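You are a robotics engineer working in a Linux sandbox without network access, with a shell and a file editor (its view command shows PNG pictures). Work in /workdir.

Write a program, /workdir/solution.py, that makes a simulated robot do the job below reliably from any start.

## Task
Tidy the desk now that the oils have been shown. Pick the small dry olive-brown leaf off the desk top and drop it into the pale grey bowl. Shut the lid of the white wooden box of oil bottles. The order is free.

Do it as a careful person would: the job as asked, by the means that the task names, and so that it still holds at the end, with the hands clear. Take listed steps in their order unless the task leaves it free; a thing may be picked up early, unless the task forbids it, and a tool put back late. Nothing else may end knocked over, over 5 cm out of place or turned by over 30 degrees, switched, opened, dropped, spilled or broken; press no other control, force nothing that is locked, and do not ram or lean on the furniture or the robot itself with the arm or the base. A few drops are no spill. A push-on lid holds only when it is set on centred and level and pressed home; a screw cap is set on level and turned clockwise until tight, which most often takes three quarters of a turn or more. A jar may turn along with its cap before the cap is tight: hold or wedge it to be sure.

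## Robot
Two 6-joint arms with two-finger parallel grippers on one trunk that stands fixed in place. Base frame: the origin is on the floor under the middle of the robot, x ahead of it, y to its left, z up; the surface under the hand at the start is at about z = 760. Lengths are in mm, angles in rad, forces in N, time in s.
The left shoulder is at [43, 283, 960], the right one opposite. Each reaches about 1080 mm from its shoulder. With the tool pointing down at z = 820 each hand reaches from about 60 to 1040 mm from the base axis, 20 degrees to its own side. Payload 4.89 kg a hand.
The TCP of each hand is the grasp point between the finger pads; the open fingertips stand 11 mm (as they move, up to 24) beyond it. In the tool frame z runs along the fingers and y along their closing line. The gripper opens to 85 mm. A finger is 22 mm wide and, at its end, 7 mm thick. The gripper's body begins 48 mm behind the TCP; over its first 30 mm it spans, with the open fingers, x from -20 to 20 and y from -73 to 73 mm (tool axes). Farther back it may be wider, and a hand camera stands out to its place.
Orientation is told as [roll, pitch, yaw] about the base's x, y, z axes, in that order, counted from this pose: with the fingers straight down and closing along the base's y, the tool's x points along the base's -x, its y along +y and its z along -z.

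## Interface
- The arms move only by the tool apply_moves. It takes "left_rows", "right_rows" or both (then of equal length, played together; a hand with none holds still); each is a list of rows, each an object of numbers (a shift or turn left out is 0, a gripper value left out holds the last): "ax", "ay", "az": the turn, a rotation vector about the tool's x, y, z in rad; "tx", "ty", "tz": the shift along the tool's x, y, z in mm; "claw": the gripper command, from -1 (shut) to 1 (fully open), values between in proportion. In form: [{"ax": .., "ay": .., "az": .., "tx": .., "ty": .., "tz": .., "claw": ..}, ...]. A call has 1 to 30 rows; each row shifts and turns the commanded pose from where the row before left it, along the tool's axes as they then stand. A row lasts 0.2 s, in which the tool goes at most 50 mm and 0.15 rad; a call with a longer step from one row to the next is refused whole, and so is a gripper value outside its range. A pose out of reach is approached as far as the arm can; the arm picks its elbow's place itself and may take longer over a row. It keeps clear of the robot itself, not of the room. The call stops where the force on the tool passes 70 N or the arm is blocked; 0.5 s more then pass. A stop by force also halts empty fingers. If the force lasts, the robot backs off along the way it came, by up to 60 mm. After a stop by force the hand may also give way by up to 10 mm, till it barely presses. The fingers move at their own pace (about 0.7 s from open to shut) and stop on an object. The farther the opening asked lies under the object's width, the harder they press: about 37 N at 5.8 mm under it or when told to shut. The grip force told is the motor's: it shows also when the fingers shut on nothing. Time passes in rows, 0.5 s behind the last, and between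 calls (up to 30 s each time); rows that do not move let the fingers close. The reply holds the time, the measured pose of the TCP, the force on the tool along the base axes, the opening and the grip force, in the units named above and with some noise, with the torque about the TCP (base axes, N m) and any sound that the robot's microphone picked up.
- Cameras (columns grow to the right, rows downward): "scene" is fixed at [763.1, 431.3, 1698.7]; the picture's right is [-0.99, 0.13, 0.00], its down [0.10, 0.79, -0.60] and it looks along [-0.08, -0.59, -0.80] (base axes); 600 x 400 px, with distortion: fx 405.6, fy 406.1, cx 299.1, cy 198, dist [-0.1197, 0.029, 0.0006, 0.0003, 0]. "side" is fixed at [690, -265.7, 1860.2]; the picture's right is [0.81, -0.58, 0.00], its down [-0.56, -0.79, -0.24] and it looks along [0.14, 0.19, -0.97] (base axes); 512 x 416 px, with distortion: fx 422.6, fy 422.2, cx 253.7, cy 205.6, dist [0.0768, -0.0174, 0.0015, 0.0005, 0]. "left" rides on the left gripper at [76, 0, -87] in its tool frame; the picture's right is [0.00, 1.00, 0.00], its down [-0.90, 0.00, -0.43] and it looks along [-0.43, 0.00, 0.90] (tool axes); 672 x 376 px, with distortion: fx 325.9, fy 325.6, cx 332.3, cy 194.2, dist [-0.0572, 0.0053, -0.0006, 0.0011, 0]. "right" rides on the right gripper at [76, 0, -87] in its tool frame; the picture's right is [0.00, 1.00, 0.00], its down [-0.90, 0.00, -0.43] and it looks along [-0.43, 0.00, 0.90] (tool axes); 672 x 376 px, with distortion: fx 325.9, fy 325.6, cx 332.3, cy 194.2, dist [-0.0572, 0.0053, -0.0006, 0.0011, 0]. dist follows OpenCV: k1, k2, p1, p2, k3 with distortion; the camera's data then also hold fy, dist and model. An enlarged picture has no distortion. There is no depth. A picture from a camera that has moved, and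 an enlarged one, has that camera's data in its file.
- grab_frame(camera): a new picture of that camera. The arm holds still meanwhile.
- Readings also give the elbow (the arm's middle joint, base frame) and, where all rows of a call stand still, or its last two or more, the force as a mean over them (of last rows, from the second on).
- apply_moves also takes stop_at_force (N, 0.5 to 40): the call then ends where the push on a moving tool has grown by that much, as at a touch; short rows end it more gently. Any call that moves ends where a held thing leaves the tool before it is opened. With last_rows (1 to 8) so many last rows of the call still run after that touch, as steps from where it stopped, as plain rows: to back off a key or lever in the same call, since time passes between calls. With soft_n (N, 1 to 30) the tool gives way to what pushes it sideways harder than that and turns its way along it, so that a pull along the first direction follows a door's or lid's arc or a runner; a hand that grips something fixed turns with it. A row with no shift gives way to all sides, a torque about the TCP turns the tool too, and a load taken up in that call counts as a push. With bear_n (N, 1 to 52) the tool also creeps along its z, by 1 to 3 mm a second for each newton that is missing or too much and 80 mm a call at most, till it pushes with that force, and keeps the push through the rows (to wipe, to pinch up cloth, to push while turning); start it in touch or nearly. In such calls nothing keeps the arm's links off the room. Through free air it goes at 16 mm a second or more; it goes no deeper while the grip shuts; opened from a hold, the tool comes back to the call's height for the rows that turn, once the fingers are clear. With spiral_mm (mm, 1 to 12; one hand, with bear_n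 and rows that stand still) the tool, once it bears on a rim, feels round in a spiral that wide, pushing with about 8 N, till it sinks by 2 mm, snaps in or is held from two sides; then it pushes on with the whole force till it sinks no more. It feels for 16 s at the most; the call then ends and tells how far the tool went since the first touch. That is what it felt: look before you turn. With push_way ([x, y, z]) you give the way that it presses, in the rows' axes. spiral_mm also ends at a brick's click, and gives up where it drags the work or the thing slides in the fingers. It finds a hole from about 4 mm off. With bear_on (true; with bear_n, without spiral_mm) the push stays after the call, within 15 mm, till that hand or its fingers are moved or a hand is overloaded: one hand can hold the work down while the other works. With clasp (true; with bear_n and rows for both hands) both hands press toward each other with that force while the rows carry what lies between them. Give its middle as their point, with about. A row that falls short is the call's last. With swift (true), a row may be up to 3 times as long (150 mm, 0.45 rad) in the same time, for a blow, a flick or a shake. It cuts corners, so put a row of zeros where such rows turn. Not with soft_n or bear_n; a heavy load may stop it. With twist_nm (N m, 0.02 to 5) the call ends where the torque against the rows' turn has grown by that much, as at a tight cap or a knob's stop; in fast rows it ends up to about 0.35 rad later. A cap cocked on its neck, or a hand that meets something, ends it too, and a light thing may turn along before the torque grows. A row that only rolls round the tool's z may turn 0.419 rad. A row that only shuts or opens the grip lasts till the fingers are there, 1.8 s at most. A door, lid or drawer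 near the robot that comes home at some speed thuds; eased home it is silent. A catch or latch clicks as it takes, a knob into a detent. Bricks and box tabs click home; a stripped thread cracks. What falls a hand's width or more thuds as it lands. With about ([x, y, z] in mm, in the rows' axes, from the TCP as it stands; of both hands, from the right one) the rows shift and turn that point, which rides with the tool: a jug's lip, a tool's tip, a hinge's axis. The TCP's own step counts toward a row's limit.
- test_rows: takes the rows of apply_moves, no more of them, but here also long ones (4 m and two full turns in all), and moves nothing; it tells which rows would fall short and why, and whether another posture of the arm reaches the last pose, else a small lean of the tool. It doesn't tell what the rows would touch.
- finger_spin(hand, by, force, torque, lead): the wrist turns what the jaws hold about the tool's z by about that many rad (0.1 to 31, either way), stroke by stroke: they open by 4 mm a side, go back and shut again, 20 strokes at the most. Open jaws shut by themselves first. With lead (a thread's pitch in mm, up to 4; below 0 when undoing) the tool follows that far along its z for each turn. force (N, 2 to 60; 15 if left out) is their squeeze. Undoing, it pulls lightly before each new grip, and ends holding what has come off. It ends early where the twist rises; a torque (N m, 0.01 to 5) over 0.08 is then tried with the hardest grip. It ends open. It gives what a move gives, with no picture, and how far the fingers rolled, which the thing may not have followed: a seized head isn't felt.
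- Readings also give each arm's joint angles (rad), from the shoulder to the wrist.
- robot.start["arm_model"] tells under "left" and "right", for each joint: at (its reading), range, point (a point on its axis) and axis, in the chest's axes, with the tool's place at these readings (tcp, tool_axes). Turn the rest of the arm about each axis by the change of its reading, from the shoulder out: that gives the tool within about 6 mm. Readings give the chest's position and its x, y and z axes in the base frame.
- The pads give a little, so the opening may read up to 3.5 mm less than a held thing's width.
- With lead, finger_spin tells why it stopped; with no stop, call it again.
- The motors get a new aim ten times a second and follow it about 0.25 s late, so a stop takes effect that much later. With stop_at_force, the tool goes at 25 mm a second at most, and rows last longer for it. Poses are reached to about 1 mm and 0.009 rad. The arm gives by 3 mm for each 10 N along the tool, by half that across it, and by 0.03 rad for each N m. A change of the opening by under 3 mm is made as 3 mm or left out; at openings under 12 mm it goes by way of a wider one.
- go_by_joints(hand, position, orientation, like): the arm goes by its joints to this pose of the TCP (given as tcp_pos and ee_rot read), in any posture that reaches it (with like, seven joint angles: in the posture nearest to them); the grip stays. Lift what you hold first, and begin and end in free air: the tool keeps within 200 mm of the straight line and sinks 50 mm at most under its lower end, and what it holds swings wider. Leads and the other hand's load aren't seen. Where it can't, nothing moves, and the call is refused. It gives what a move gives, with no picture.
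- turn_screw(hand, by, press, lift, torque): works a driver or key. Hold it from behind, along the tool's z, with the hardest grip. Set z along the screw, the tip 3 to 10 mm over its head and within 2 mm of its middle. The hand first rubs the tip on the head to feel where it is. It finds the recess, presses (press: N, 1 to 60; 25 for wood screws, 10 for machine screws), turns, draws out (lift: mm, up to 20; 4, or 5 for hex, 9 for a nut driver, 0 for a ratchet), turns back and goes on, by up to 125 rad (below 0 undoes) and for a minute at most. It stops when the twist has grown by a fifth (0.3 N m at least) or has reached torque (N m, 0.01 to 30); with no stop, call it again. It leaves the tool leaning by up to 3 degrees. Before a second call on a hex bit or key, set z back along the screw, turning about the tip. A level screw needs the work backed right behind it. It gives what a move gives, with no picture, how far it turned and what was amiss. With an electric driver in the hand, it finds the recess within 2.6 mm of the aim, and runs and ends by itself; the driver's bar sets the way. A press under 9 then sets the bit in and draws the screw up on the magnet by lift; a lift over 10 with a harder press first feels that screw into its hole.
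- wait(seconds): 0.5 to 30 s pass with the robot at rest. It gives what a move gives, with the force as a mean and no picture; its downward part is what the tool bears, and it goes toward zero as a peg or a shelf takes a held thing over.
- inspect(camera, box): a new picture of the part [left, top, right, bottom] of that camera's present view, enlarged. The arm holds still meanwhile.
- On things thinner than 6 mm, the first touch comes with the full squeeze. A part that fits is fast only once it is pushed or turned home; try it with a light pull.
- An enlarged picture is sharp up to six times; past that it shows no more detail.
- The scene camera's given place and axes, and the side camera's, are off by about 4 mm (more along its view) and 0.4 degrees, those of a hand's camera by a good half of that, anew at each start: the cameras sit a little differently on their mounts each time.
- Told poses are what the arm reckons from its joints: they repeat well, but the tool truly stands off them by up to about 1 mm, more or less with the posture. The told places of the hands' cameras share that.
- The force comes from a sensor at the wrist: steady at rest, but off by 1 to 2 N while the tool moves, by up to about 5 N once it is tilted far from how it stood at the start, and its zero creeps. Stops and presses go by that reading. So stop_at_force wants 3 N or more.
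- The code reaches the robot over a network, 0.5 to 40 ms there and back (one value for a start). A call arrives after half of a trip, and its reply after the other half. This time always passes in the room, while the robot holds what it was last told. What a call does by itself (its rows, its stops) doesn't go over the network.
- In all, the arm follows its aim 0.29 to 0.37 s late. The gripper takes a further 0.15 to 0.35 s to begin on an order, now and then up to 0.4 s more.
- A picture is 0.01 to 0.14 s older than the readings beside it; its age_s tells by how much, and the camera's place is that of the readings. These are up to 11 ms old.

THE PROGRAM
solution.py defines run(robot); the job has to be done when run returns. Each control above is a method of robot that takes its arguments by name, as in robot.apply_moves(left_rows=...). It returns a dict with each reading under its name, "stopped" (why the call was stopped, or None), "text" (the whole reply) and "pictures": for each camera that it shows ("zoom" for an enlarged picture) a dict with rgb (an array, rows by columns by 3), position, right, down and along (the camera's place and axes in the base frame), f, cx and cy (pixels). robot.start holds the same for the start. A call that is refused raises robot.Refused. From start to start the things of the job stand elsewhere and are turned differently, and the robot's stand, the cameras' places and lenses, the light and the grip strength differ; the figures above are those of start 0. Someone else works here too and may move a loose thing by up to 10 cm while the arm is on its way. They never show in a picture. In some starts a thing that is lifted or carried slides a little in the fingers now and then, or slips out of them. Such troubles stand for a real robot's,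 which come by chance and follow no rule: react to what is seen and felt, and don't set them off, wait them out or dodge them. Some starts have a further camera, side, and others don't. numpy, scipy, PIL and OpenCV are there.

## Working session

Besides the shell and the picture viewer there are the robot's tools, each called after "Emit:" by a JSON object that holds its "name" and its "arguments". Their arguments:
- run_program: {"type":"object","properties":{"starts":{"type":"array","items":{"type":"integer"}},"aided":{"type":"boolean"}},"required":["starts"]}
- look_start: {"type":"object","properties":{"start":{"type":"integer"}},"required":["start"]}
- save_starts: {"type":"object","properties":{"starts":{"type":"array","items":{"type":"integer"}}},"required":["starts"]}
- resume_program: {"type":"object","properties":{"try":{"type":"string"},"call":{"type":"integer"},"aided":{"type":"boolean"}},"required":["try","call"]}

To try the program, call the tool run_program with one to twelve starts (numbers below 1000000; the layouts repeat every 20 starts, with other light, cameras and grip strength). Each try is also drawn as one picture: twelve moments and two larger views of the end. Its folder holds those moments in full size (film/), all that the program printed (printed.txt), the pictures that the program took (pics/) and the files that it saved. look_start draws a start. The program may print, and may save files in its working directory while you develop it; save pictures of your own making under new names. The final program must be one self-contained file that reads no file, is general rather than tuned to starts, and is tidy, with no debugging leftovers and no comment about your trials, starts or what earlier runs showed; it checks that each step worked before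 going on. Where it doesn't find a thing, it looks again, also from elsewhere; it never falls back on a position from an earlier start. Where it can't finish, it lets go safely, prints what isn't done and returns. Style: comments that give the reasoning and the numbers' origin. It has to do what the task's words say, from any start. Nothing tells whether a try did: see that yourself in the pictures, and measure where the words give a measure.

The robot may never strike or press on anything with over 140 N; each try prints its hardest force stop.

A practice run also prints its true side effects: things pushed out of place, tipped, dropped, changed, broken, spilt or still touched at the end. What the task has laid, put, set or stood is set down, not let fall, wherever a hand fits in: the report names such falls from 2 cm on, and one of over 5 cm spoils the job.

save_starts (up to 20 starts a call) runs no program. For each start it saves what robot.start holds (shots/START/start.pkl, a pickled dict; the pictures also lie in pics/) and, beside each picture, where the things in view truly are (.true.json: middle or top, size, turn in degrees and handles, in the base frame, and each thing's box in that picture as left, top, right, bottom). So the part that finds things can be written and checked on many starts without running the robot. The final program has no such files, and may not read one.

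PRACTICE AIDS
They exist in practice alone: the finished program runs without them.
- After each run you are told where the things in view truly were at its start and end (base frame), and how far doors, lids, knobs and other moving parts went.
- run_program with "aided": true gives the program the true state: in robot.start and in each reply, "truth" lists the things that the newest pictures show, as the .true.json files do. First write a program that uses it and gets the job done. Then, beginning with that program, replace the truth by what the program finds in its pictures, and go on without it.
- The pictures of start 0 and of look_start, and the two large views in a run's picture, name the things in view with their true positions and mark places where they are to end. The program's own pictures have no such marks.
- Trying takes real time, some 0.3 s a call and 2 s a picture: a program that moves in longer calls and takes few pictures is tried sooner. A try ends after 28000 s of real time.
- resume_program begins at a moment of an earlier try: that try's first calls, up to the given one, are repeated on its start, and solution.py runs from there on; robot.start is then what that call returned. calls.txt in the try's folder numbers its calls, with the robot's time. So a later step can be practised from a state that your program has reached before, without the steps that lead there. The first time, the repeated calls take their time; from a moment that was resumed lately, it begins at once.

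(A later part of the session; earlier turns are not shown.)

```bash
cd /workdir; cat > tools_truth.py <<'E'
import pickle, json, glob
def truth(i):
    T={}
    for f in glob.glob(f'shots/{i}/pics/*.true.json'):
        for t in json.load(open(f))['things']:
            if t['name']=='bottle cap': T.setdefault('caps',{})[tuple(t['centre'])]=t
            else: T[t['name']]=t
    return T
def start(i): return pickle.load(open(f'shots/{i}/start.pkl','rb'))
E
python3 -c "
from tools_truth import *
import numpy as np
for i in range(20):
    T=truth(i); s=start(i)
    print(i,list(s['pictures']), s['left_tcp_pos'], s['right_tcp_pos'], s['chest position'], s['left_ee_rot'], s['right_ee_rot'], np.round(s['pictures']['scene']['position']))
    for k,t in T.items():
        if k=='caps': print('    caps',list(t)); continue
        print('   ',k,{a:b for a,b in t.items() if a not in('name','box','tilt','moves')})
"
```

```text
0 ['scene', 'right', 'left', 'side'] [511.8, 228.4, 1109.6] [527.2, -189.7, 1144.2] [0.1, 0.0, 960.1] [0.005, 0.003, -0.007] [0.0, 0.0, 0.0] [ 763.  431. 1699.]
    dry leaf {'centre': [655.0, -12.0, 762.0], 'size': [24.0, 12.0, 3.0], 'yaw': -26.0, 'foot_top_z': [760.0, 763.0]}
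    slop bowl {'centre': [978.0, -418.0, 794.0], 'size': [150.0, 148.0, 68.0], 'yaw': 45.0, 'foot_top_z': [760.0, 828.0]}
    oil box lid {'centre': [850.0, 140.0, 883.0], 'handles': [[848.0, 132.0, 943.0]], 'axis': [-0.96, 0.29, 0.0], 'pivot': [847.0, 128.0, 822.0], 'now': 86.1, 'shut_open': [0.0, 108.0]}
    taro plant {'centre': [715.0, 272.0, 957.0], 'size': [189.0, 212.0, 389.0], 'yaw': -45.0, 'foot_top_z': [763.0, 1152.0]}
    shaker lid {'centre': [610.0, 187.0, 830.0], 'size': [54.0, 51.0, 19.0], 'yaw': -35.0, 'foot_top_z': [821.0, 840.0]}
    fish food shaker {'centre': [610.0, 187.0, 797.0], 'size': [63.0, 60.0, 75.0], 'yaw': -35.0, 'foot_top_z': [760.0, 835.0]}
    fish bowl {'centre': [735.0, 267.0, 839.0], 'size': [184.0, 184.0, 159.0], 'yaw': -45.0, 'foot_top_z': [760.0, 919.0]}
    lamp button {'centre': [906.0, 331.0, 1180.0], 'handles': [[902.0, 326.0, 1180.0]], 'axis': [0.71, 0.71, 0.0], 'now': -0.0, 'shut_open': [0.0, 3.0]}
    caps [(809.0, 111.0, 816.0), (799.0, 79.0, 816.0), (788.0, 49.0, 816.0)]
1 ['scene', 'right', 'left', 'side'] [502.2, 249.9, 1175.8] [562.8, -217.5, 1083.6] [-0.1, 0.0, 959.8] [0.0, 0.0, 0.002] [0.0, 0.0, 0.0] [1174. -416. 1553.]
    dry leaf {'centre': [981.0, -185.0, 762.0], 'size': [24.0, 12.0, 3.0], 'yaw': 10.0, 'foot_top_z': [760.0, 763.0]}
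    slop bowl {'centre': [803.0, -208.0, 794.0], 'size': [150.0, 148.0, 68.0], 'yaw': 107.0, 'foot_top_z': [760.0, 828.0]}
    oil box lid {'centre': [921.0, 140.0, 883.0], 'handles': [[919.0, 132.0, 943.0]], 'axis': [-0.96, 0.29, 0.0], 'pivot': [918.0, 128.0, 822.0], 'now': 86.1, 'shut_open': [0.0, 108.0]}
    taro plant {'centre': [786.0, 272.0, 957.0], 'size': [189.0, 212.0, 389.0], 'yaw': -45.0, 'foot_top_z': [763.0, 1152.0]}
    shaker lid {'centre': [680.0, 187.0, 830.0], 'size': [54.0, 51.0, 19.0], 'yaw': -35.0, 'foot_top_z': [821.0, 840.0]}
    fish food shaker {'centre': [680.0, 187.0, 797.0], 'size': [63.0, 60.0, 75.0], 'yaw': -35.0, 'foot_top_z': [760.0, 835.0]}
    framed flower print {'centre': [611.0, 677.0, 1097.0], 'size': [140.0, 14.0, 200.0], 'yaw': -67.0, 'foot_top_z': [1001.0, 1193.0]}
2 ['scene', 'right', 'left', 'side'] [569.0, 305.9, 1172.1] [535.1, -166.8, 1177.0] [-0.0, -0.3, 960.1] [0.0, 0.0, 0.0] [0.0, 0.0, 0.0] [1032. -732. 1404.]
    dry leaf {'centre': [714.0, -177.0, 762.0], 'size': [24.0, 12.0, 3.0], 'yaw': 75.0, 'foot_top_z': [760.0, 763.0]}
    slop bowl {'centre': [857.0, -231.0, 794.0], 'size': [150.0, 148.0, 68.0], 'yaw': -82.0, 'foot_top_z': [760.0, 828.0]}
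    oil box lid {'centre': [815.0, 175.0, 883.0], 'handles': [[813.0, 167.0, 943.0]], 'axis': [-0.96, 0.29, 0.0], 'pivot': [812.0, 164.0, 822.0], 'now': 86.1, 'shut_open': [0.0, 108.0]}
    taro plant {'centre': [680.0, 307.0, 957.0], 'size': [189.0, 212.0, 389.0], 'yaw': -45.0, 'foot_top_z': [763.0, 1152.0]}
    shaker lid {'centre': [574.0, 223.0, 830.0], 'size': [54.0, 51.0, 19.0], 'yaw': -35.0, 'foot_top_z': [821.0, 840.0]}
    fish bowl {'centre': [700.0, 303.0, 839.0], 'size': [184.0, 184.0, 159.0], 'yaw': -45.0, 'foot_top_z': [760.0, 919.0]}
    fish food shaker {'centre': [574.0, 223.0, 797.0], 'size': [63.0, 60.0, 75.0], 'yaw': -35.0, 'foot_top_z': [760.0, 835.0]}
    table lamp {'centre': [887.0, 383.0, 1065.0], 'size': [232.0, 232.0, 610.0], 'yaw': -45.0, 'foot_top_z': [760.0, 1370.0]}
    caps [(774.0, 146.0, 816.0), (763.0, 115.0, 816.0)]
    table easel {'centre': [527.0, 721.0, 1065.0], 'size': [140.0, 172.0, 276.0], 'yaw': -67.0, 'foot_top_z': [927.0, 1203.0]}
3 ['scene', 'right', 'left', 'side'] [522.7, 202.0, 1165.9] [575.5, -247.5, 1105.4] [-0.2, 0.0, 960.0] [0.0, 0.0, 0.0] [-0.001, 0.0, 0.002] [1119.  269. 1602.]
    dry leaf {'centre': [803.0, -83.0, 762.0], 'size': [24.0, 12.0, 3.0], 'yaw': 119.0, 'foot_top_z': [760.0, 763.0]}
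    slop bowl {'centre': [706.0, -190.0, 794.0], 'size': [150.0, 148.0, 68.0], 'yaw': 166.0, 'foot_top_z': [760.0, 828.0]}
    oil box lid {'centre': [886.0, 175.0, 883.0], 'handles': [[883.0, 167.0, 943.0]], 'axis': [-0.96, 0.29, 0.0], 'pivot': [882.0, 164.0, 822.0], 'now': 86.1, 'shut_open': [0.0, 108.0]}
    taro plant {'centre': [751.0, 307.0, 957.0], 'size': [189.0, 212.0, 389.0], 'yaw': -45.0, 'foot_top_z': [763.0, 1152.0]}
    shaker lid {'centre': [645.0, 223.0, 830.0], 'size': [54.0, 51.0, 19.0], 'yaw': -35.0, 'foot_top_z': [821.0, 840.0]}
    fish food shaker {'centre': [645.0, 223.0, 797.0], 'size': [63.0, 60.0, 75.0], 'yaw': -35.0, 'foot_top_z': [760.0, 835.0]}
    fish bowl {'centre': [771.0, 303.0, 839.0], 'size': [184.0, 184.0, 159.0], 'yaw': -45.0, 'foot_top_z': [760.0, 919.0]}
4 ['scene', 'right', 'left', 'side'] [562.5, 245.4, 1111.7] [634.8, -219.0, 1108.3] [-0.0, 0.1, 960.1] [0.0, 0.002, 0.002] [0.0, 0.0, 0.0] [1007. -635. 1460.]
    dry leaf {'centre': [762.0, -273.0, 762.0], 'size': [24.0, 12.0, 3.0], 'yaw': 42.0, 'foot_top_z': [760.0, 763.0]}
    slop bowl {'centre': [870.0, -165.0, 794.0], 'size': [150.0, 148.0, 68.0], 'yaw': -139.0, 'foot_top_z': [760.0, 828.0]}
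    oil box lid {'centre': [850.0, 211.0, 883.0], 'handles': [[848.0, 203.0, 943.0]], 'axis': [-0.96, 0.29, 0.0], 'pivot': [847.0, 199.0, 822.0], 'now': 86.1, 'shut_open': [0.0, 108.0]}
    taro plant {'centre': [715.0, 343.0, 957.0], 'size': [189.0, 212.0, 389.0], 'yaw': -45.0, 'foot_top_z': [763.0, 1152.0]}
    shaker lid {'centre': [609.0, 258.0, 830.0], 'size': [54.0, 51.0, 19.0], 'yaw': -35.0, 'foot_top_z': [821.0, 840.0]}
    fish food shaker {'centre': [609.0, 258.0, 797.0], 'size': [63.0, 60.0, 75.0], 'yaw': -35.0, 'foot_top_z': [760.0, 835.0]}
    fish bowl {'centre': [735.0, 338.0, 839.0], 'size': [184.0, 184.0, 159.0], 'yaw': -45.0, 'foot_top_z': [760.0, 919.0]}
    caps [(799.0, 150.0, 816.0), (809.0, 182.0, 816.0), (788.0, 120.0, 816.0), (828.0, 142.0, 816.0), (841.0, 177.0, 816.0), (820.0, 106.0, 816.0)]
    oil bottle {'centre': [809.0, 182.0, 793.0], 'size': [25.0, 25.0, 56.0], 'yaw': 0.0, 'foot_top_z': [765.0, 821.0]}
    table lamp {'centre': [923.0, 419.0, 1065.0], 'size': [232.0, 232.0, 610.0], 'yaw': -45.0, 'foot_top_z': [760.0, 1370.0]}
5 ['scene', 'right', 'left', 'side'] [583.9, 272.0, 1092.7] [670.8, -370.8, 1100.8] [-0.1, 0.0, 960.1] [0.0, 0.0, 0.0] [0.0, 0.0, 0.0] [1058. -695. 1531.]
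    dry leaf {'centre': [835.0, -176.0, 762.0], 'size': [24.0, 12.0, 3.0], 'yaw': 55.0, 'foot_top_z': [760.0, 763.0]}
    slop bowl {'centre': [875.0, -387.0, 794.0], 'size': [150.0, 148.0, 68.0], 'yaw': -71.0, 'foot_top_z': [760.0, 828.0]}
    oil box lid {'centre': [921.0, 140.0, 883.0], 'handles': [[919.0, 132.0, 943.0]], 'axis': [-0.96, 0.29, 0.0], 'pivot': [918.0, 128.0, 822.0], 'now': 86.1, 'shut_open': [0.0, 108.0]}
    taro plant {'centre': [786.0, 272.0, 957.0], 'size': [189.0, 212.0, 389.0], 'yaw': -45.0, 'foot_top_z': [763.0, 1152.0]}
    shaker lid {'centre': [680.0, 187.0, 830.0], 'size': [54.0, 51.0, 19.0], 'yaw': -35.0, 'foot_top_z': [821.0, 840.0]}
    fish food shaker {'centre': [680.0, 187.0, 797.0], 'size': [63.0, 60.0, 75.0], 'yaw': -35.0, 'foot_top_z': [760.0, 835.0]}
    fish bowl {'centre': [806.0, 267.0, 839.0], 'size': [184.0, 184.0, 159.0], 'yaw': -45.0, 'foot_top_z': [760.0, 919.0]}
    table easel {'centre': [633.0, 686.0, 1065.0], 'size': [140.0, 172.0, 276.0], 'yaw': -67.0, 'foot_top_z': [927.0, 1203.0]}
    caps [(880.0, 111.0, 816.0), (869.0, 79.0, 816.0), (859.0, 49.0, 816.0)]
    table lamp {'centre': [994.0, 348.0, 1065.0], 'size': [232.0, 232.0, 610.0], 'yaw': -45.0, 'foot_top_z': [760.0, 1370.0]}
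6 ['scene', 'right', 'left', 'side'] [527.5, 189.0, 1096.9] [525.9, -192.5, 1115.1] [0.0, -0.1, 960.0] [0.0, 0.001, -0.002] [0.0, 0.002, 0.0] [1042. -417. 1593.]
    dry leaf {'centre': [621.0, -246.0, 762.0], 'size': [24.0, 12.0, 3.0], 'yaw': -180.0, 'foot_top_z': [760.0, 763.0]}
    slop bowl {'centre': [725.0, -163.0, 794.0], 'size': [150.0, 148.0, 68.0], 'yaw': 157.0, 'foot_top_z': [760.0, 828.0]}
    oil box lid {'centre': [850.0, 140.0, 883.0], 'handles': [[848.0, 132.0, 943.0]], 'axis': [-0.96, 0.29, 0.0], 'pivot': [847.0, 128.0, 822.0], 'now': 86.1, 'shut_open': [0.0, 108.0]}
    taro plant {'centre': [715.0, 272.0, 957.0], 'size': [189.0, 212.0, 389.0], 'yaw': -45.0, 'foot_top_z': [763.0, 1152.0]}
    shaker lid {'centre': [610.0, 187.0, 830.0], 'size': [54.0, 51.0, 19.0], 'yaw': -35.0, 'foot_top_z': [821.0, 840.0]}
    fish food shaker {'centre': [610.0, 187.0, 797.0], 'size': [63.0, 60.0, 75.0], 'yaw': -35.0, 'foot_top_z': [760.0, 835.0]}
    fish bowl {'centre': [735.0, 267.0, 839.0], 'size': [184.0, 184.0, 159.0], 'yaw': -45.0, 'foot_top_z': [760.0, 919.0]}
    caps [(809.0, 111.0, 816.0), (799.0, 79.0, 816.0), (788.0, 49.0, 816.0), (828.0, 71.0, 816.0), (841.0, 106.0, 816.0), (820.0, 35.0, 816.0)]
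    oil bottle {'centre': [828.0, 71.0, 793.0], 'size': [25.0, 25.0, 56.0], 'yaw': -39.0, 'foot_top_z': [765.0, 821.0]}
7 ['scene', 'right', 'left', 'side'] [571.8, 335.1, 1085.3] [533.7, -171.7, 1094.9] [0.1, 0.1, 960.0] [0.0, 0.0, 0.0] [0.0, 0.0, -0.002] [1206. -169. 1462.]
    dry leaf {'centre': [676.0, 69.0, 762.0], 'size': [24.0, 12.0, 3.0], 'yaw': 47.0, 'foot_top_z': [760.0, 763.0]}
    slop bowl {'centre': [669.0, -124.0, 794.0], 'size': [150.0, 148.0, 68.0], 'yaw': 88.0, 'foot_top_z': [760.0, 828.0]}
    oil box lid {'centre': [815.0, 175.0, 883.0], 'handles': [[813.0, 167.0, 943.0]], 'axis': [-0.96, 0.29, 0.0], 'pivot': [812.0, 164.0, 822.0], 'now': 86.2, 'shut_open': [0.0, 108.0]}
    taro plant {'centre': [680.0, 307.0, 957.0], 'size': [189.0, 212.0, 389.0], 'yaw': -45.0, 'foot_top_z': [763.0, 1152.0]}
    shaker lid {'centre': [574.0, 223.0, 830.0], 'size': [54.0, 51.0, 19.0], 'yaw': -35.0, 'foot_top_z': [821.0, 840.0]}
    fish bowl {'centre': [700.0, 303.0, 839.0], 'size': [184.0, 184.0, 159.0], 'yaw': -45.0, 'foot_top_z': [760.0, 919.0]}
    fish food shaker {'centre': [574.0, 223.0, 797.0], 'size': [63.0, 60.0, 75.0], 'yaw': -35.0, 'foot_top_z': [760.0, 835.0]}
    table lamp {'centre': [887.0, 383.0, 1065.0], 'size': [232.0, 232.0, 610.0], 'yaw': -45.0, 'foot_top_z': [760.0, 1370.0]}
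    framed flower print {'centre': [505.0, 712.0, 1097.0], 'size': [140.0, 14.0, 200.0], 'yaw': -67.0, 'foot_top_z': [1001.0, 1193.0]}
    caps [(774.0, 146.0, 816.0), (763.0, 115.0, 816.0), (806.0, 141.0, 816.0), (753.0, 84.0, 816.0), (793.0, 106.0, 816.0)]
    table easel {'centre': [527.0, 721.0, 1065.0], 'size': [140.0, 172.0, 276.0], 'yaw': -67.0, 'foot_top_z': [927.0, 1203.0]}
    oil bottle {'centre': [774.0, 146.0, 793.0], 'size': [25.0, 25.0, 56.0], 'yaw': 0.0, 'foot_top_z': [765.0, 821.0]}
8 ['scene', 'right', 'left', 'side'] [505.1, 243.7, 1169.5] [514.9, -222.7, 1083.6] [0.0, 0.0, 960.0] [0.0, 0.0, 0.0] [0.0, 0.0, 0.0] [1098. -709. 1757.]
    dry leaf {'centre': [817.0, -78.0, 762.0], 'size': [24.0, 12.0, 3.0], 'yaw': -89.0, 'foot_top_z': [760.0, 763.0]}
    slop bowl {'centre': [680.0, -208.0, 794.0], 'size': [150.0, 148.0, 68.0], 'yaw': 53.0, 'foot_top_z': [760.0, 828.0]}
    oil box lid {'centre': [850.0, 140.0, 883.0], 'handles': [[848.0, 132.0, 943.0]], 'axis': [-0.96, 0.29, 0.0], 'pivot': [847.0, 128.0, 822.0], 'now': 86.1, 'shut_open': [0.0, 108.0]}
    taro plant {'centre': [715.0, 272.0, 957.0], 'size': [189.0, 212.0, 389.0], 'yaw': -45.0, 'foot_top_z': [763.0, 1152.0]}
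    shaker lid {'centre': [610.0, 187.0, 830.0], 'size': [54.0, 51.0, 19.0], 'yaw': -35.0, 'foot_top_z': [821.0, 840.0]}
    fish food shaker {'centre': [610.0, 187.0, 797.0], 'size': [63.0, 60.0, 75.0], 'yaw': -35.0, 'foot_top_z': [760.0, 835.0]}
    fish bowl {'centre': [735.0, 267.0, 839.0], 'size': [184.0, 184.0, 159.0], 'yaw': -45.0, 'foot_top_z': [760.0, 919.0]}
    framed flower print {'centre': [541.0, 677.0, 1097.0], 'size': [140.0, 14.0, 200.0], 'yaw': -67.0, 'foot_top_z': [1001.0, 1193.0]}
9 ['scene', 'right', 'left', 'side'] [517.6, 215.2, 1108.8] [586.5, -193.6, 1085.2] [0.0, 0.2, 960.2] [0.0, -0.002, 0.0] [0.0, 0.0, 0.002] [1226. -446. 1469.]
    dry leaf {'centre': [776.0, -197.0, 762.0], 'size': [24.0, 12.0, 3.0], 'yaw': -173.0, 'foot_top_z': [760.0, 763.0]}
    slop bowl {'centre': [913.0, -155.0, 794.0], 'size': [150.0, 148.0, 68.0], 'yaw': 150.0, 'foot_top_z': [760.0, 828.0]}
    oil box lid {'centre': [886.0, 175.0, 883.0], 'handles': [[883.0, 167.0, 943.0]], 'axis': [-0.96, 0.29, 0.0], 'pivot': [882.0, 164.0, 822.0], 'now': 86.1, 'shut_open': [0.0, 108.0]}
    taro plant {'centre': [751.0, 307.0, 957.0], 'size': [189.0, 212.0, 389.0], 'yaw': -45.0, 'foot_top_z': [763.0, 1152.0]}
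    shaker lid {'centre': [645.0, 223.0, 830.0], 'size': [54.0, 51.0, 19.0], 'yaw': -35.0, 'foot_top_z': [821.0, 840.0]}
    fish food shaker {'centre': [645.0, 223.0, 797.0], 'size': [63.0, 60.0, 75.0], 'yaw': -35.0, 'foot_top_z': [760.0, 835.0]}
    fish bowl {'centre': [771.0, 303.0, 839.0], 'size': [184.0, 184.0, 159.0], 'yaw': -45.0, 'foot_top_z': [760.0, 919.0]}
    caps [(834.0, 115.0, 816.0), (824.0, 84.0, 816.0), (845.0, 146.0, 816.0)]
10 ['scene', 'right', 'left', 'side'] [528.3, 188.0, 1098.0] [619.9, -315.2, 1113.9] [-0.1, -0.1, 959.9] [0.0, 0.0, 0.002] [0.002, 0.0, 0.004] [1129. -450. 1436.]
    dry leaf {'centre': [675.0, -41.0, 762.0], 'size': [24.0, 12.0, 3.0], 'yaw': 16.0, 'foot_top_z': [760.0, 763.0]}
    slop bowl {'centre': [712.0, -180.0, 794.0], 'size': [150.0, 148.0, 68.0], 'yaw': 32.0, 'foot_top_z': [760.0, 828.0]}
    oil box lid {'centre': [886.0, 105.0, 883.0], 'handles': [[883.0, 97.0, 943.0]], 'axis': [-0.96, 0.29, 0.0], 'pivot': [882.0, 93.0, 822.0], 'now': 86.1, 'shut_open': [0.0, 108.0]}
    taro plant {'centre': [751.0, 237.0, 957.0], 'size': [189.0, 212.0, 389.0], 'yaw': -45.0, 'foot_top_z': [763.0, 1152.0]}
    shaker lid {'centre': [645.0, 152.0, 830.0], 'size': [54.0, 51.0, 19.0], 'yaw': -35.0, 'foot_top_z': [821.0, 840.0]}
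    fish food shaker {'centre': [645.0, 152.0, 797.0], 'size': [63.0, 60.0, 75.0], 'yaw': -35.0, 'foot_top_z': [760.0, 835.0]}
    fish bowl {'centre': [771.0, 232.0, 839.0], 'size': [184.0, 184.0, 159.0], 'yaw': -45.0, 'foot_top_z': [760.0, 919.0]}
    caps [(845.0, 76.0, 816.0), (834.0, 44.0, 816.0), (824.0, 14.0, 816.0)]
11 ['scene', 'right', 'left', 'side'] [561.8, 265.8, 1127.2] [537.3, -159.1, 1103.4] [0.1, -0.1, 960.1] [0.0, 0.0, 0.0] [0.0, 0.0, 0.0] [1166. -579. 1420.]
    dry leaf {'centre': [759.0, -82.0, 762.0], 'size': [24.0, 12.0, 3.0], 'yaw': 29.0, 'foot_top_z': [760.0, 763.0]}
    slop bowl {'centre': [912.0, -180.0, 794.0], 'size': [150.0, 148.0, 68.0], 'yaw': 91.0, 'foot_top_z': [760.0, 828.0]}
    oil box lid {'centre': [886.0, 175.0, 883.0], 'handles': [[883.0, 167.0, 943.0]], 'axis': [-0.96, 0.29, 0.0], 'pivot': [882.0, 164.0, 822.0], 'now': 86.1, 'shut_open': [0.0, 108.0]}
    taro plant {'centre': [751.0, 307.0, 957.0], 'size': [189.0, 212.0, 389.0], 'yaw': -45.0, 'foot_top_z': [763.0, 1152.0]}
    shaker lid {'centre': [645.0, 223.0, 830.0], 'size': [54.0, 51.0, 19.0], 'yaw': -35.0, 'foot_top_z': [821.0, 840.0]}
    fish food shaker {'centre': [645.0, 223.0, 797.0], 'size': [63.0, 60.0, 75.0], 'yaw': -35.0, 'foot_top_z': [760.0, 835.0]}
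    fish bowl {'centre': [771.0, 303.0, 839.0], 'size': [184.0, 184.0, 159.0], 'yaw': -45.0, 'foot_top_z': [760.0, 919.0]}
    caps [(845.0, 146.0, 816.0), (834.0, 115.0, 816.0), (824.0, 84.0, 816.0)]
    framed flower print {'centre': [576.0, 712.0, 1097.0], 'size': [140.0, 14.0, 200.0], 'yaw': -67.0, 'foot_top_z': [1001.0, 1193.0]}
12 ['scene', 'right', 'left', 'side'] [513.3, 225.5, 1171.0] [510.7, -231.1, 1121.2] [0.1, 0.1, 959.9] [0.0, 0.0, 0.0] [0.0, 0.0, 0.0] [1009. -538. 1519.]
    dry leaf {'centre': [666.0, -28.0, 762.0], 'size': [24.0, 12.0, 3.0], 'yaw': -130.0, 'foot_top_z': [760.0, 763.0]}
    slop bowl {'centre': [782.0, -222.0, 794.0], 'size': [150.0, 148.0, 68.0], 'yaw': 8.0, 'foot_top_z': [760.0, 828.0]}
    oil box lid {'centre': [886.0, 175.0, 883.0], 'handles': [[883.0, 167.0, 943.0]], 'axis': [-0.96, 0.29, 0.0], 'pivot': [882.0, 164.0, 822.0], 'now': 86.1, 'shut_open': [0.0, 108.0]}
    taro plant {'centre': [751.0, 307.0, 957.0], 'size': [189.0, 212.0, 389.0], 'yaw': -45.0, 'foot_top_z': [763.0, 1152.0]}
    shaker lid {'centre': [645.0, 223.0, 830.0], 'size': [54.0, 51.0, 19.0], 'yaw': -35.0, 'foot_top_z': [821.0, 840.0]}
    fish food shaker {'centre': [645.0, 223.0, 797.0], 'size': [63.0, 60.0, 75.0], 'yaw': -35.0, 'foot_top_z': [760.0, 835.0]}
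    fish bowl {'centre': [771.0, 303.0, 839.0], 'size': [184.0, 184.0, 159.0], 'yaw': -45.0, 'foot_top_z': [760.0, 919.0]}
13 ['scene', 'right', 'left', 'side'] [604.9, 368.2, 1111.5] [520.7, -209.0, 1085.4] [0.2, -0.0, 959.9] [0.0, -0.002, 0.0] [0.002, 0.0, 0.002] [ 980. -818. 1734.]
    dry leaf {'centre': [736.0, 43.0, 762.0], 'size': [24.0, 12.0, 3.0], 'yaw': 96.0, 'foot_top_z': [760.0, 763.0]}
    slop bowl {'centre': [768.0, -168.0, 794.0], 'size': [150.0, 148.0, 68.0], 'yaw': 149.0, 'foot_top_z': [760.0, 828.0]}
    oil box lid {'centre': [886.0, 175.0, 883.0], 'handles': [[883.0, 167.0, 943.0]], 'axis': [-0.96, 0.29, 0.0], 'pivot': [882.0, 164.0, 822.0], 'now': 86.1, 'shut_open': [0.0, 108.0]}
    taro plant {'centre': [751.0, 307.0, 957.0], 'size': [189.0, 212.0, 389.0], 'yaw': -45.0, 'foot_top_z': [763.0, 1152.0]}
    shaker lid {'centre': [645.0, 223.0, 830.0], 'size': [54.0, 51.0, 19.0], 'yaw': -35.0, 'foot_top_z': [821.0, 840.0]}
    fish bowl {'centre': [771.0, 303.0, 839.0], 'size': [184.0, 184.0, 159.0], 'yaw': -45.0, 'foot_top_z': [760.0, 919.0]}
    framed flower print {'centre': [576.0, 712.0, 1097.0], 'size': [140.0, 14.0, 200.0], 'yaw': -67.0, 'foot_top_z': [1001.0, 1193.0]}
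    fish food shaker {'centre': [645.0, 223.0, 797.0], 'size': [63.0, 60.0, 75.0], 'yaw': -35.0, 'foot_top_z': [760.0, 835.0]}
    table easel {'centre': [598.0, 721.0, 1065.0], 'size': [140.0, 172.0, 276.0], 'yaw': -67.0, 'foot_top_z': [927.0, 1203.0]}
    table lamp {'centre': [958.0, 383.0, 1065.0], 'size': [232.0, 232.0, 610.0], 'yaw': -45.0, 'foot_top_z': [760.0, 1370.0]}
    caps [(845.0, 146.0, 816.0)]
14 ['scene', 'right', 'left', 'side'] [589.0, 270.6, 1151.3] [578.6, -216.5, 1167.7] [-0.1, -0.0, 960.1] [0.0, 0.002, 0.0] [0.0, 0.0, 0.0] [ 812.  472. 1622.]
    dry leaf {'centre': [894.0, 5.0, 762.0], 'size': [24.0, 12.0, 3.0], 'yaw': -9.0, 'foot_top_z': [760.0, 763.0]}
    slop bowl {'centre': [750.0, -150.0, 794.0], 'size': [150.0, 148.0, 68.0], 'yaw': 100.0, 'foot_top_z': [760.0, 828.0]}
    oil box lid {'centre': [850.0, 211.0, 883.0], 'handles': [[848.0, 203.0, 943.0]], 'axis': [-0.96, 0.29, 0.0], 'pivot': [847.0, 199.0, 822.0], 'now': 86.1, 'shut_open': [0.0, 108.0]}
    taro plant {'centre': [715.0, 343.0, 957.0], 'size': [189.0, 212.0, 389.0], 'yaw': -45.0, 'foot_top_z': [763.0, 1152.0]}
    shaker lid {'centre': [609.0, 258.0, 830.0], 'size': [54.0, 51.0, 19.0], 'yaw': -35.0, 'foot_top_z': [821.0, 840.0]}
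    fish bowl {'centre': [735.0, 338.0, 839.0], 'size': [184.0, 184.0, 159.0], 'yaw': -45.0, 'foot_top_z': [760.0, 919.0]}
    fish food shaker {'centre': [609.0, 258.0, 797.0], 'size': [63.0, 60.0, 75.0], 'yaw': -35.0, 'foot_top_z': [760.0, 835.0]}
    caps [(809.0, 182.0, 816.0), (799.0, 150.0, 816.0), (788.0, 120.0, 816.0), (841.0, 177.0, 816.0), (828.0, 142.0, 816.0), (820.0, 106.0, 816.0)]
    table lamp {'centre': [923.0, 419.0, 1065.0], 'size': [232.0, 232.0, 610.0], 'yaw': -45.0, 'foot_top_z': [760.0, 1370.0]}
    oil bottle {'centre': [799.0, 150.0, 793.0], 'size': [25.0, 25.0, 56.0], 'yaw': 3.0, 'foot_top_z': [765.0, 821.0]}
15 ['scene', 'right', 'left', 'side'] [528.8, 185.7, 1112.3] [525.5, -194.8, 1139.3] [-0.0, -0.0, 960.1] [-0.002, 0.0, 0.003] [0.002, -0.002, -0.002] [1021. -646. 1485.]
    dry leaf {'centre': [890.0, -30.0, 762.0], 'size': [24.0, 12.0, 3.0], 'yaw': 146.0, 'foot_top_z': [760.0, 763.0]}
    slop bowl {'centre': [842.0, -298.0, 794.0], 'size': [150.0, 148.0, 68.0], 'yaw': -71.0, 'foot_top_z': [760.0, 828.0]}
    oil box lid {'centre': [886.0, 175.0, 883.0], 'handles': [[883.0, 167.0, 943.0]], 'axis': [-0.96, 0.29, 0.0], 'pivot': [882.0, 164.0, 822.0], 'now': 86.1, 'shut_open': [0.0, 108.0]}
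    taro plant {'centre': [751.0, 307.0, 957.0], 'size': [189.0, 212.0, 389.0], 'yaw': -45.0, 'foot_top_z': [763.0, 1152.0]}
    shaker lid {'centre': [645.0, 223.0, 830.0], 'size': [54.0, 51.0, 19.0], 'yaw': -35.0, 'foot_top_z': [821.0, 840.0]}
    fish food shaker {'centre': [645.0, 223.0, 797.0], 'size': [63.0, 60.0, 75.0], 'yaw': -35.0, 'foot_top_z': [760.0, 835.0]}
    fish bowl {'centre': [771.0, 303.0, 839.0], 'size': [184.0, 184.0, 159.0], 'yaw': -45.0, 'foot_top_z': [760.0, 919.0]}
    caps [(824.0, 84.0, 816.0), (834.0, 115.0, 816.0), (845.0, 146.0, 816.0)]
16 ['scene', 'right', 'left', 'side'] [512.2, 229.6, 1171.6] [510.1, -232.1, 1087.6] [0.1, -0.2, 960.0] [0.0, 0.0, 0.002] [0.0, 0.0, 0.0] [ 746. -676. 1444.]
    dry leaf {'centre': [711.0, 5.0, 762.0], 'size': [24.0, 12.0, 3.0], 'yaw': 20.0, 'foot_top_z': [760.0, 763.0]}
    slop bowl {'centre': [796.0, -164.0, 794.0], 'size': [150.0, 148.0, 68.0], 'yaw': 84.0, 'foot_top_z': [760.0, 828.0]}
    oil box lid {'centre': [886.0, 104.0, 883.0], 'handles': [[883.0, 97.0, 943.0]], 'axis': [-0.96, 0.29, 0.0], 'pivot': [882.0, 93.0, 822.0], 'now': 86.1, 'shut_open': [0.0, 108.0]}
    taro plant {'centre': [751.0, 236.0, 957.0], 'size': [189.0, 212.0, 389.0], 'yaw': -45.0, 'foot_top_z': [763.0, 1152.0]}
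    shaker lid {'centre': [645.0, 152.0, 830.0], 'size': [54.0, 51.0, 19.0], 'yaw': -35.0, 'foot_top_z': [821.0, 840.0]}
    fish food shaker {'centre': [645.0, 152.0, 797.0], 'size': [63.0, 60.0, 75.0], 'yaw': -35.0, 'foot_top_z': [760.0, 835.0]}
    framed flower print {'centre': [576.0, 642.0, 1097.0], 'size': [140.0, 14.0, 200.0], 'yaw': -67.0, 'foot_top_z': [1001.0, 1193.0]}
    fish bowl {'centre': [771.0, 232.0, 839.0], 'size': [184.0, 184.0, 159.0], 'yaw': -45.0, 'foot_top_z': [760.0, 919.0]}
17 ['scene', 'right', 'left', 'side'] [587.4, 161.8, 1096.5] [478.1, -292.5, 1168.9] [0.0, -0.1, 959.9] [0.0, 0.0, 0.002] [0.0, 0.0, 0.0] [ 1167. -1095.  1800.]
    dry leaf {'centre': [919.0, -125.0, 762.0], 'size': [24.0, 12.0, 3.0], 'yaw': -168.0, 'foot_top_z': [760.0, 763.0]}
    slop bowl {'centre': [993.0, -461.0, 794.0], 'size': [150.0, 148.0, 68.0], 'yaw': -69.0, 'foot_top_z': [760.0, 828.0]}
    oil box lid {'centre': [850.0, 140.0, 883.0], 'handles': [[848.0, 132.0, 943.0]], 'axis': [-0.96, 0.29, 0.0], 'pivot': [847.0, 129.0, 822.0], 'now': 86.1, 'shut_open': [0.0, 108.0]}
    taro plant {'centre': [715.0, 272.0, 957.0], 'size': [189.0, 212.0, 389.0], 'yaw': -45.0, 'foot_top_z': [763.0, 1152.0]}
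    shaker lid {'centre': [609.0, 188.0, 830.0], 'size': [54.0, 51.0, 19.0], 'yaw': -35.0, 'foot_top_z': [821.0, 840.0]}
    fish food shaker {'centre': [609.0, 188.0, 797.0], 'size': [63.0, 60.0, 75.0], 'yaw': -35.0, 'foot_top_z': [760.0, 835.0]}
    fish bowl {'centre': [735.0, 268.0, 839.0], 'size': [184.0, 184.0, 159.0], 'yaw': -45.0, 'foot_top_z': [760.0, 919.0]}
    caps [(799.0, 80.0, 816.0), (809.0, 111.0, 816.0), (788.0, 49.0, 816.0), (828.0, 71.0, 816.0), (841.0, 106.0, 816.0), (820.0, 35.0, 816.0), (862.0, 61.0, 816.0)]
    oil bottle {'centre': [841.0, 106.0, 793.0], 'size': [25.0, 25.0, 56.0], 'yaw': 19.0, 'foot_top_z': [765.0, 821.0]}
18 ['scene', 'right', 'left', 'side'] [594.2, 297.2, 1141.8] [541.6, -145.2, 1071.4] [0.0, -0.0, 959.9] [0.0, 0.0, 0.0] [0.0, -0.002, 0.0] [ 824. -648. 1456.]
    dry leaf {'centre': [648.0, -105.0, 762.0], 'size': [24.0, 12.0, 3.0], 'yaw': -40.0, 'foot_top_z': [760.0, 763.0]}
    slop bowl {'centre': [822.0, -151.0, 794.0], 'size': [150.0, 148.0, 68.0], 'yaw': -161.0, 'foot_top_z': [760.0, 828.0]}
    oil box lid {'centre': [886.0, 175.0, 883.0], 'handles': [[883.0, 167.0, 943.0]], 'axis': [-0.96, 0.29, 0.0], 'pivot': [882.0, 164.0, 822.0], 'now': 86.1, 'shut_open': [0.0, 108.0]}
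    taro plant {'centre': [751.0, 307.0, 957.0], 'size': [189.0, 212.0, 389.0], 'yaw': -45.0, 'foot_top_z': [763.0, 1152.0]}
    shaker lid {'centre': [645.0, 223.0, 830.0], 'size': [54.0, 51.0, 19.0], 'yaw': -35.0, 'foot_top_z': [821.0, 840.0]}
    fish bowl {'centre': [771.0, 303.0, 839.0], 'size': [184.0, 184.0, 159.0], 'yaw': -45.0, 'foot_top_z': [760.0, 919.0]}
    fish food shaker {'centre': [645.0, 223.0, 797.0], 'size': [63.0, 60.0, 75.0], 'yaw': -35.0, 'foot_top_z': [760.0, 835.0]}
    framed flower print {'centre': [576.0, 712.0, 1097.0], 'size': [140.0, 14.0, 200.0], 'yaw': -67.0, 'foot_top_z': [1001.0, 1193.0]}
    table lamp {'centre': [958.0, 383.0, 1065.0], 'size': [232.0, 232.0, 610.0], 'yaw': -45.0, 'foot_top_z': [760.0, 1370.0]}
    caps [(845.0, 146.0, 816.0), (834.0, 115.0, 816.0), (824.0, 84.0, 816.0)]
    table easel {'centre': [598.0, 721.0, 1065.0], 'size': [140.0, 172.0, 276.0], 'yaw': -67.0, 'foot_top_z': [927.0, 1203.0]}
    left desk drawer {'centre': [687.0, -32.0, 666.0], 'handles': [[539.0, -180.0, 684.0]], 'axis': [-0.71, -0.71, 0.0], 'now': 0.0, 'shut_open': [0.0, 330.0]}
19 ['scene', 'right', 'left', 'side'] [520.5, 208.3, 1172.2] [528.9, -185.7, 1170.4] [-0.1, 0.1, 959.9] [0.0, 0.002, -0.002] [0.0, 0.0, 0.0] [ 823. -652. 1472.]
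    dry leaf {'centre': [670.0, -242.0, 762.0], 'size': [24.0, 12.0, 3.0], 'yaw': 29.0, 'foot_top_z': [760.0, 763.0]}
    slop bowl {'centre': [762.0, -70.0, 794.0], 'size': [150.0, 148.0, 68.0], 'yaw': 96.0, 'foot_top_z': [760.0, 828.0]}
    oil box lid {'centre': [886.0, 175.0, 883.0], 'handles': [[883.0, 167.0, 943.0]], 'axis': [-0.96, 0.29, 0.0], 'pivot': [882.0, 164.0, 822.0], 'now': 86.1, 'shut_open': [0.0, 108.0]}
    taro plant {'centre': [751.0, 307.0, 957.0], 'size': [189.0, 212.0, 389.0], 'yaw': -45.0, 'foot_top_z': [763.0, 1152.0]}
    shaker lid {'centre': [645.0, 223.0, 830.0], 'size': [54.0, 51.0, 19.0], 'yaw': -35.0, 'foot_top_z': [821.0, 840.0]}
    fish food shaker {'centre': [645.0, 223.0, 797.0], 'size': [63.0, 60.0, 75.0], 'yaw': -35.0, 'foot_top_z': [760.0, 835.0]}
    fish bowl {'centre': [771.0, 303.0, 839.0], 'size': [184.0, 184.0, 159.0], 'yaw': -45.0, 'foot_top_z': [760.0, 919.0]}
```

```bash
cd /workdir; mkdir -p v; python3 -c "
from tools_truth import *
import numpy as np, cv2
for cam in ['scene','left','right','side']:
  for part in range(2):
    ims=[]
    for i in range(part*10,part*10+10):
        s=start(i)
        if cam in s['pictures']:
            im=s['pictures'][cam]['rgb'][:,:,::-1].copy()
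            im=cv2.resize(im,(600,400)) if cam in('scene','side') else im
            cv2.putText(im,str(i),(5,25),0,0.9,(0,0,255),2); ims.append(im)
    while len(ims)%3: ims.append(np.zeros_like(ims[0]))
    cv2.imwrite(f'v/{cam}{part}.png',np.vstack([np.hstack(ims[k:k+3]) for k in range(0,len(ims),3)]))
"
```

```text
(no output)
```

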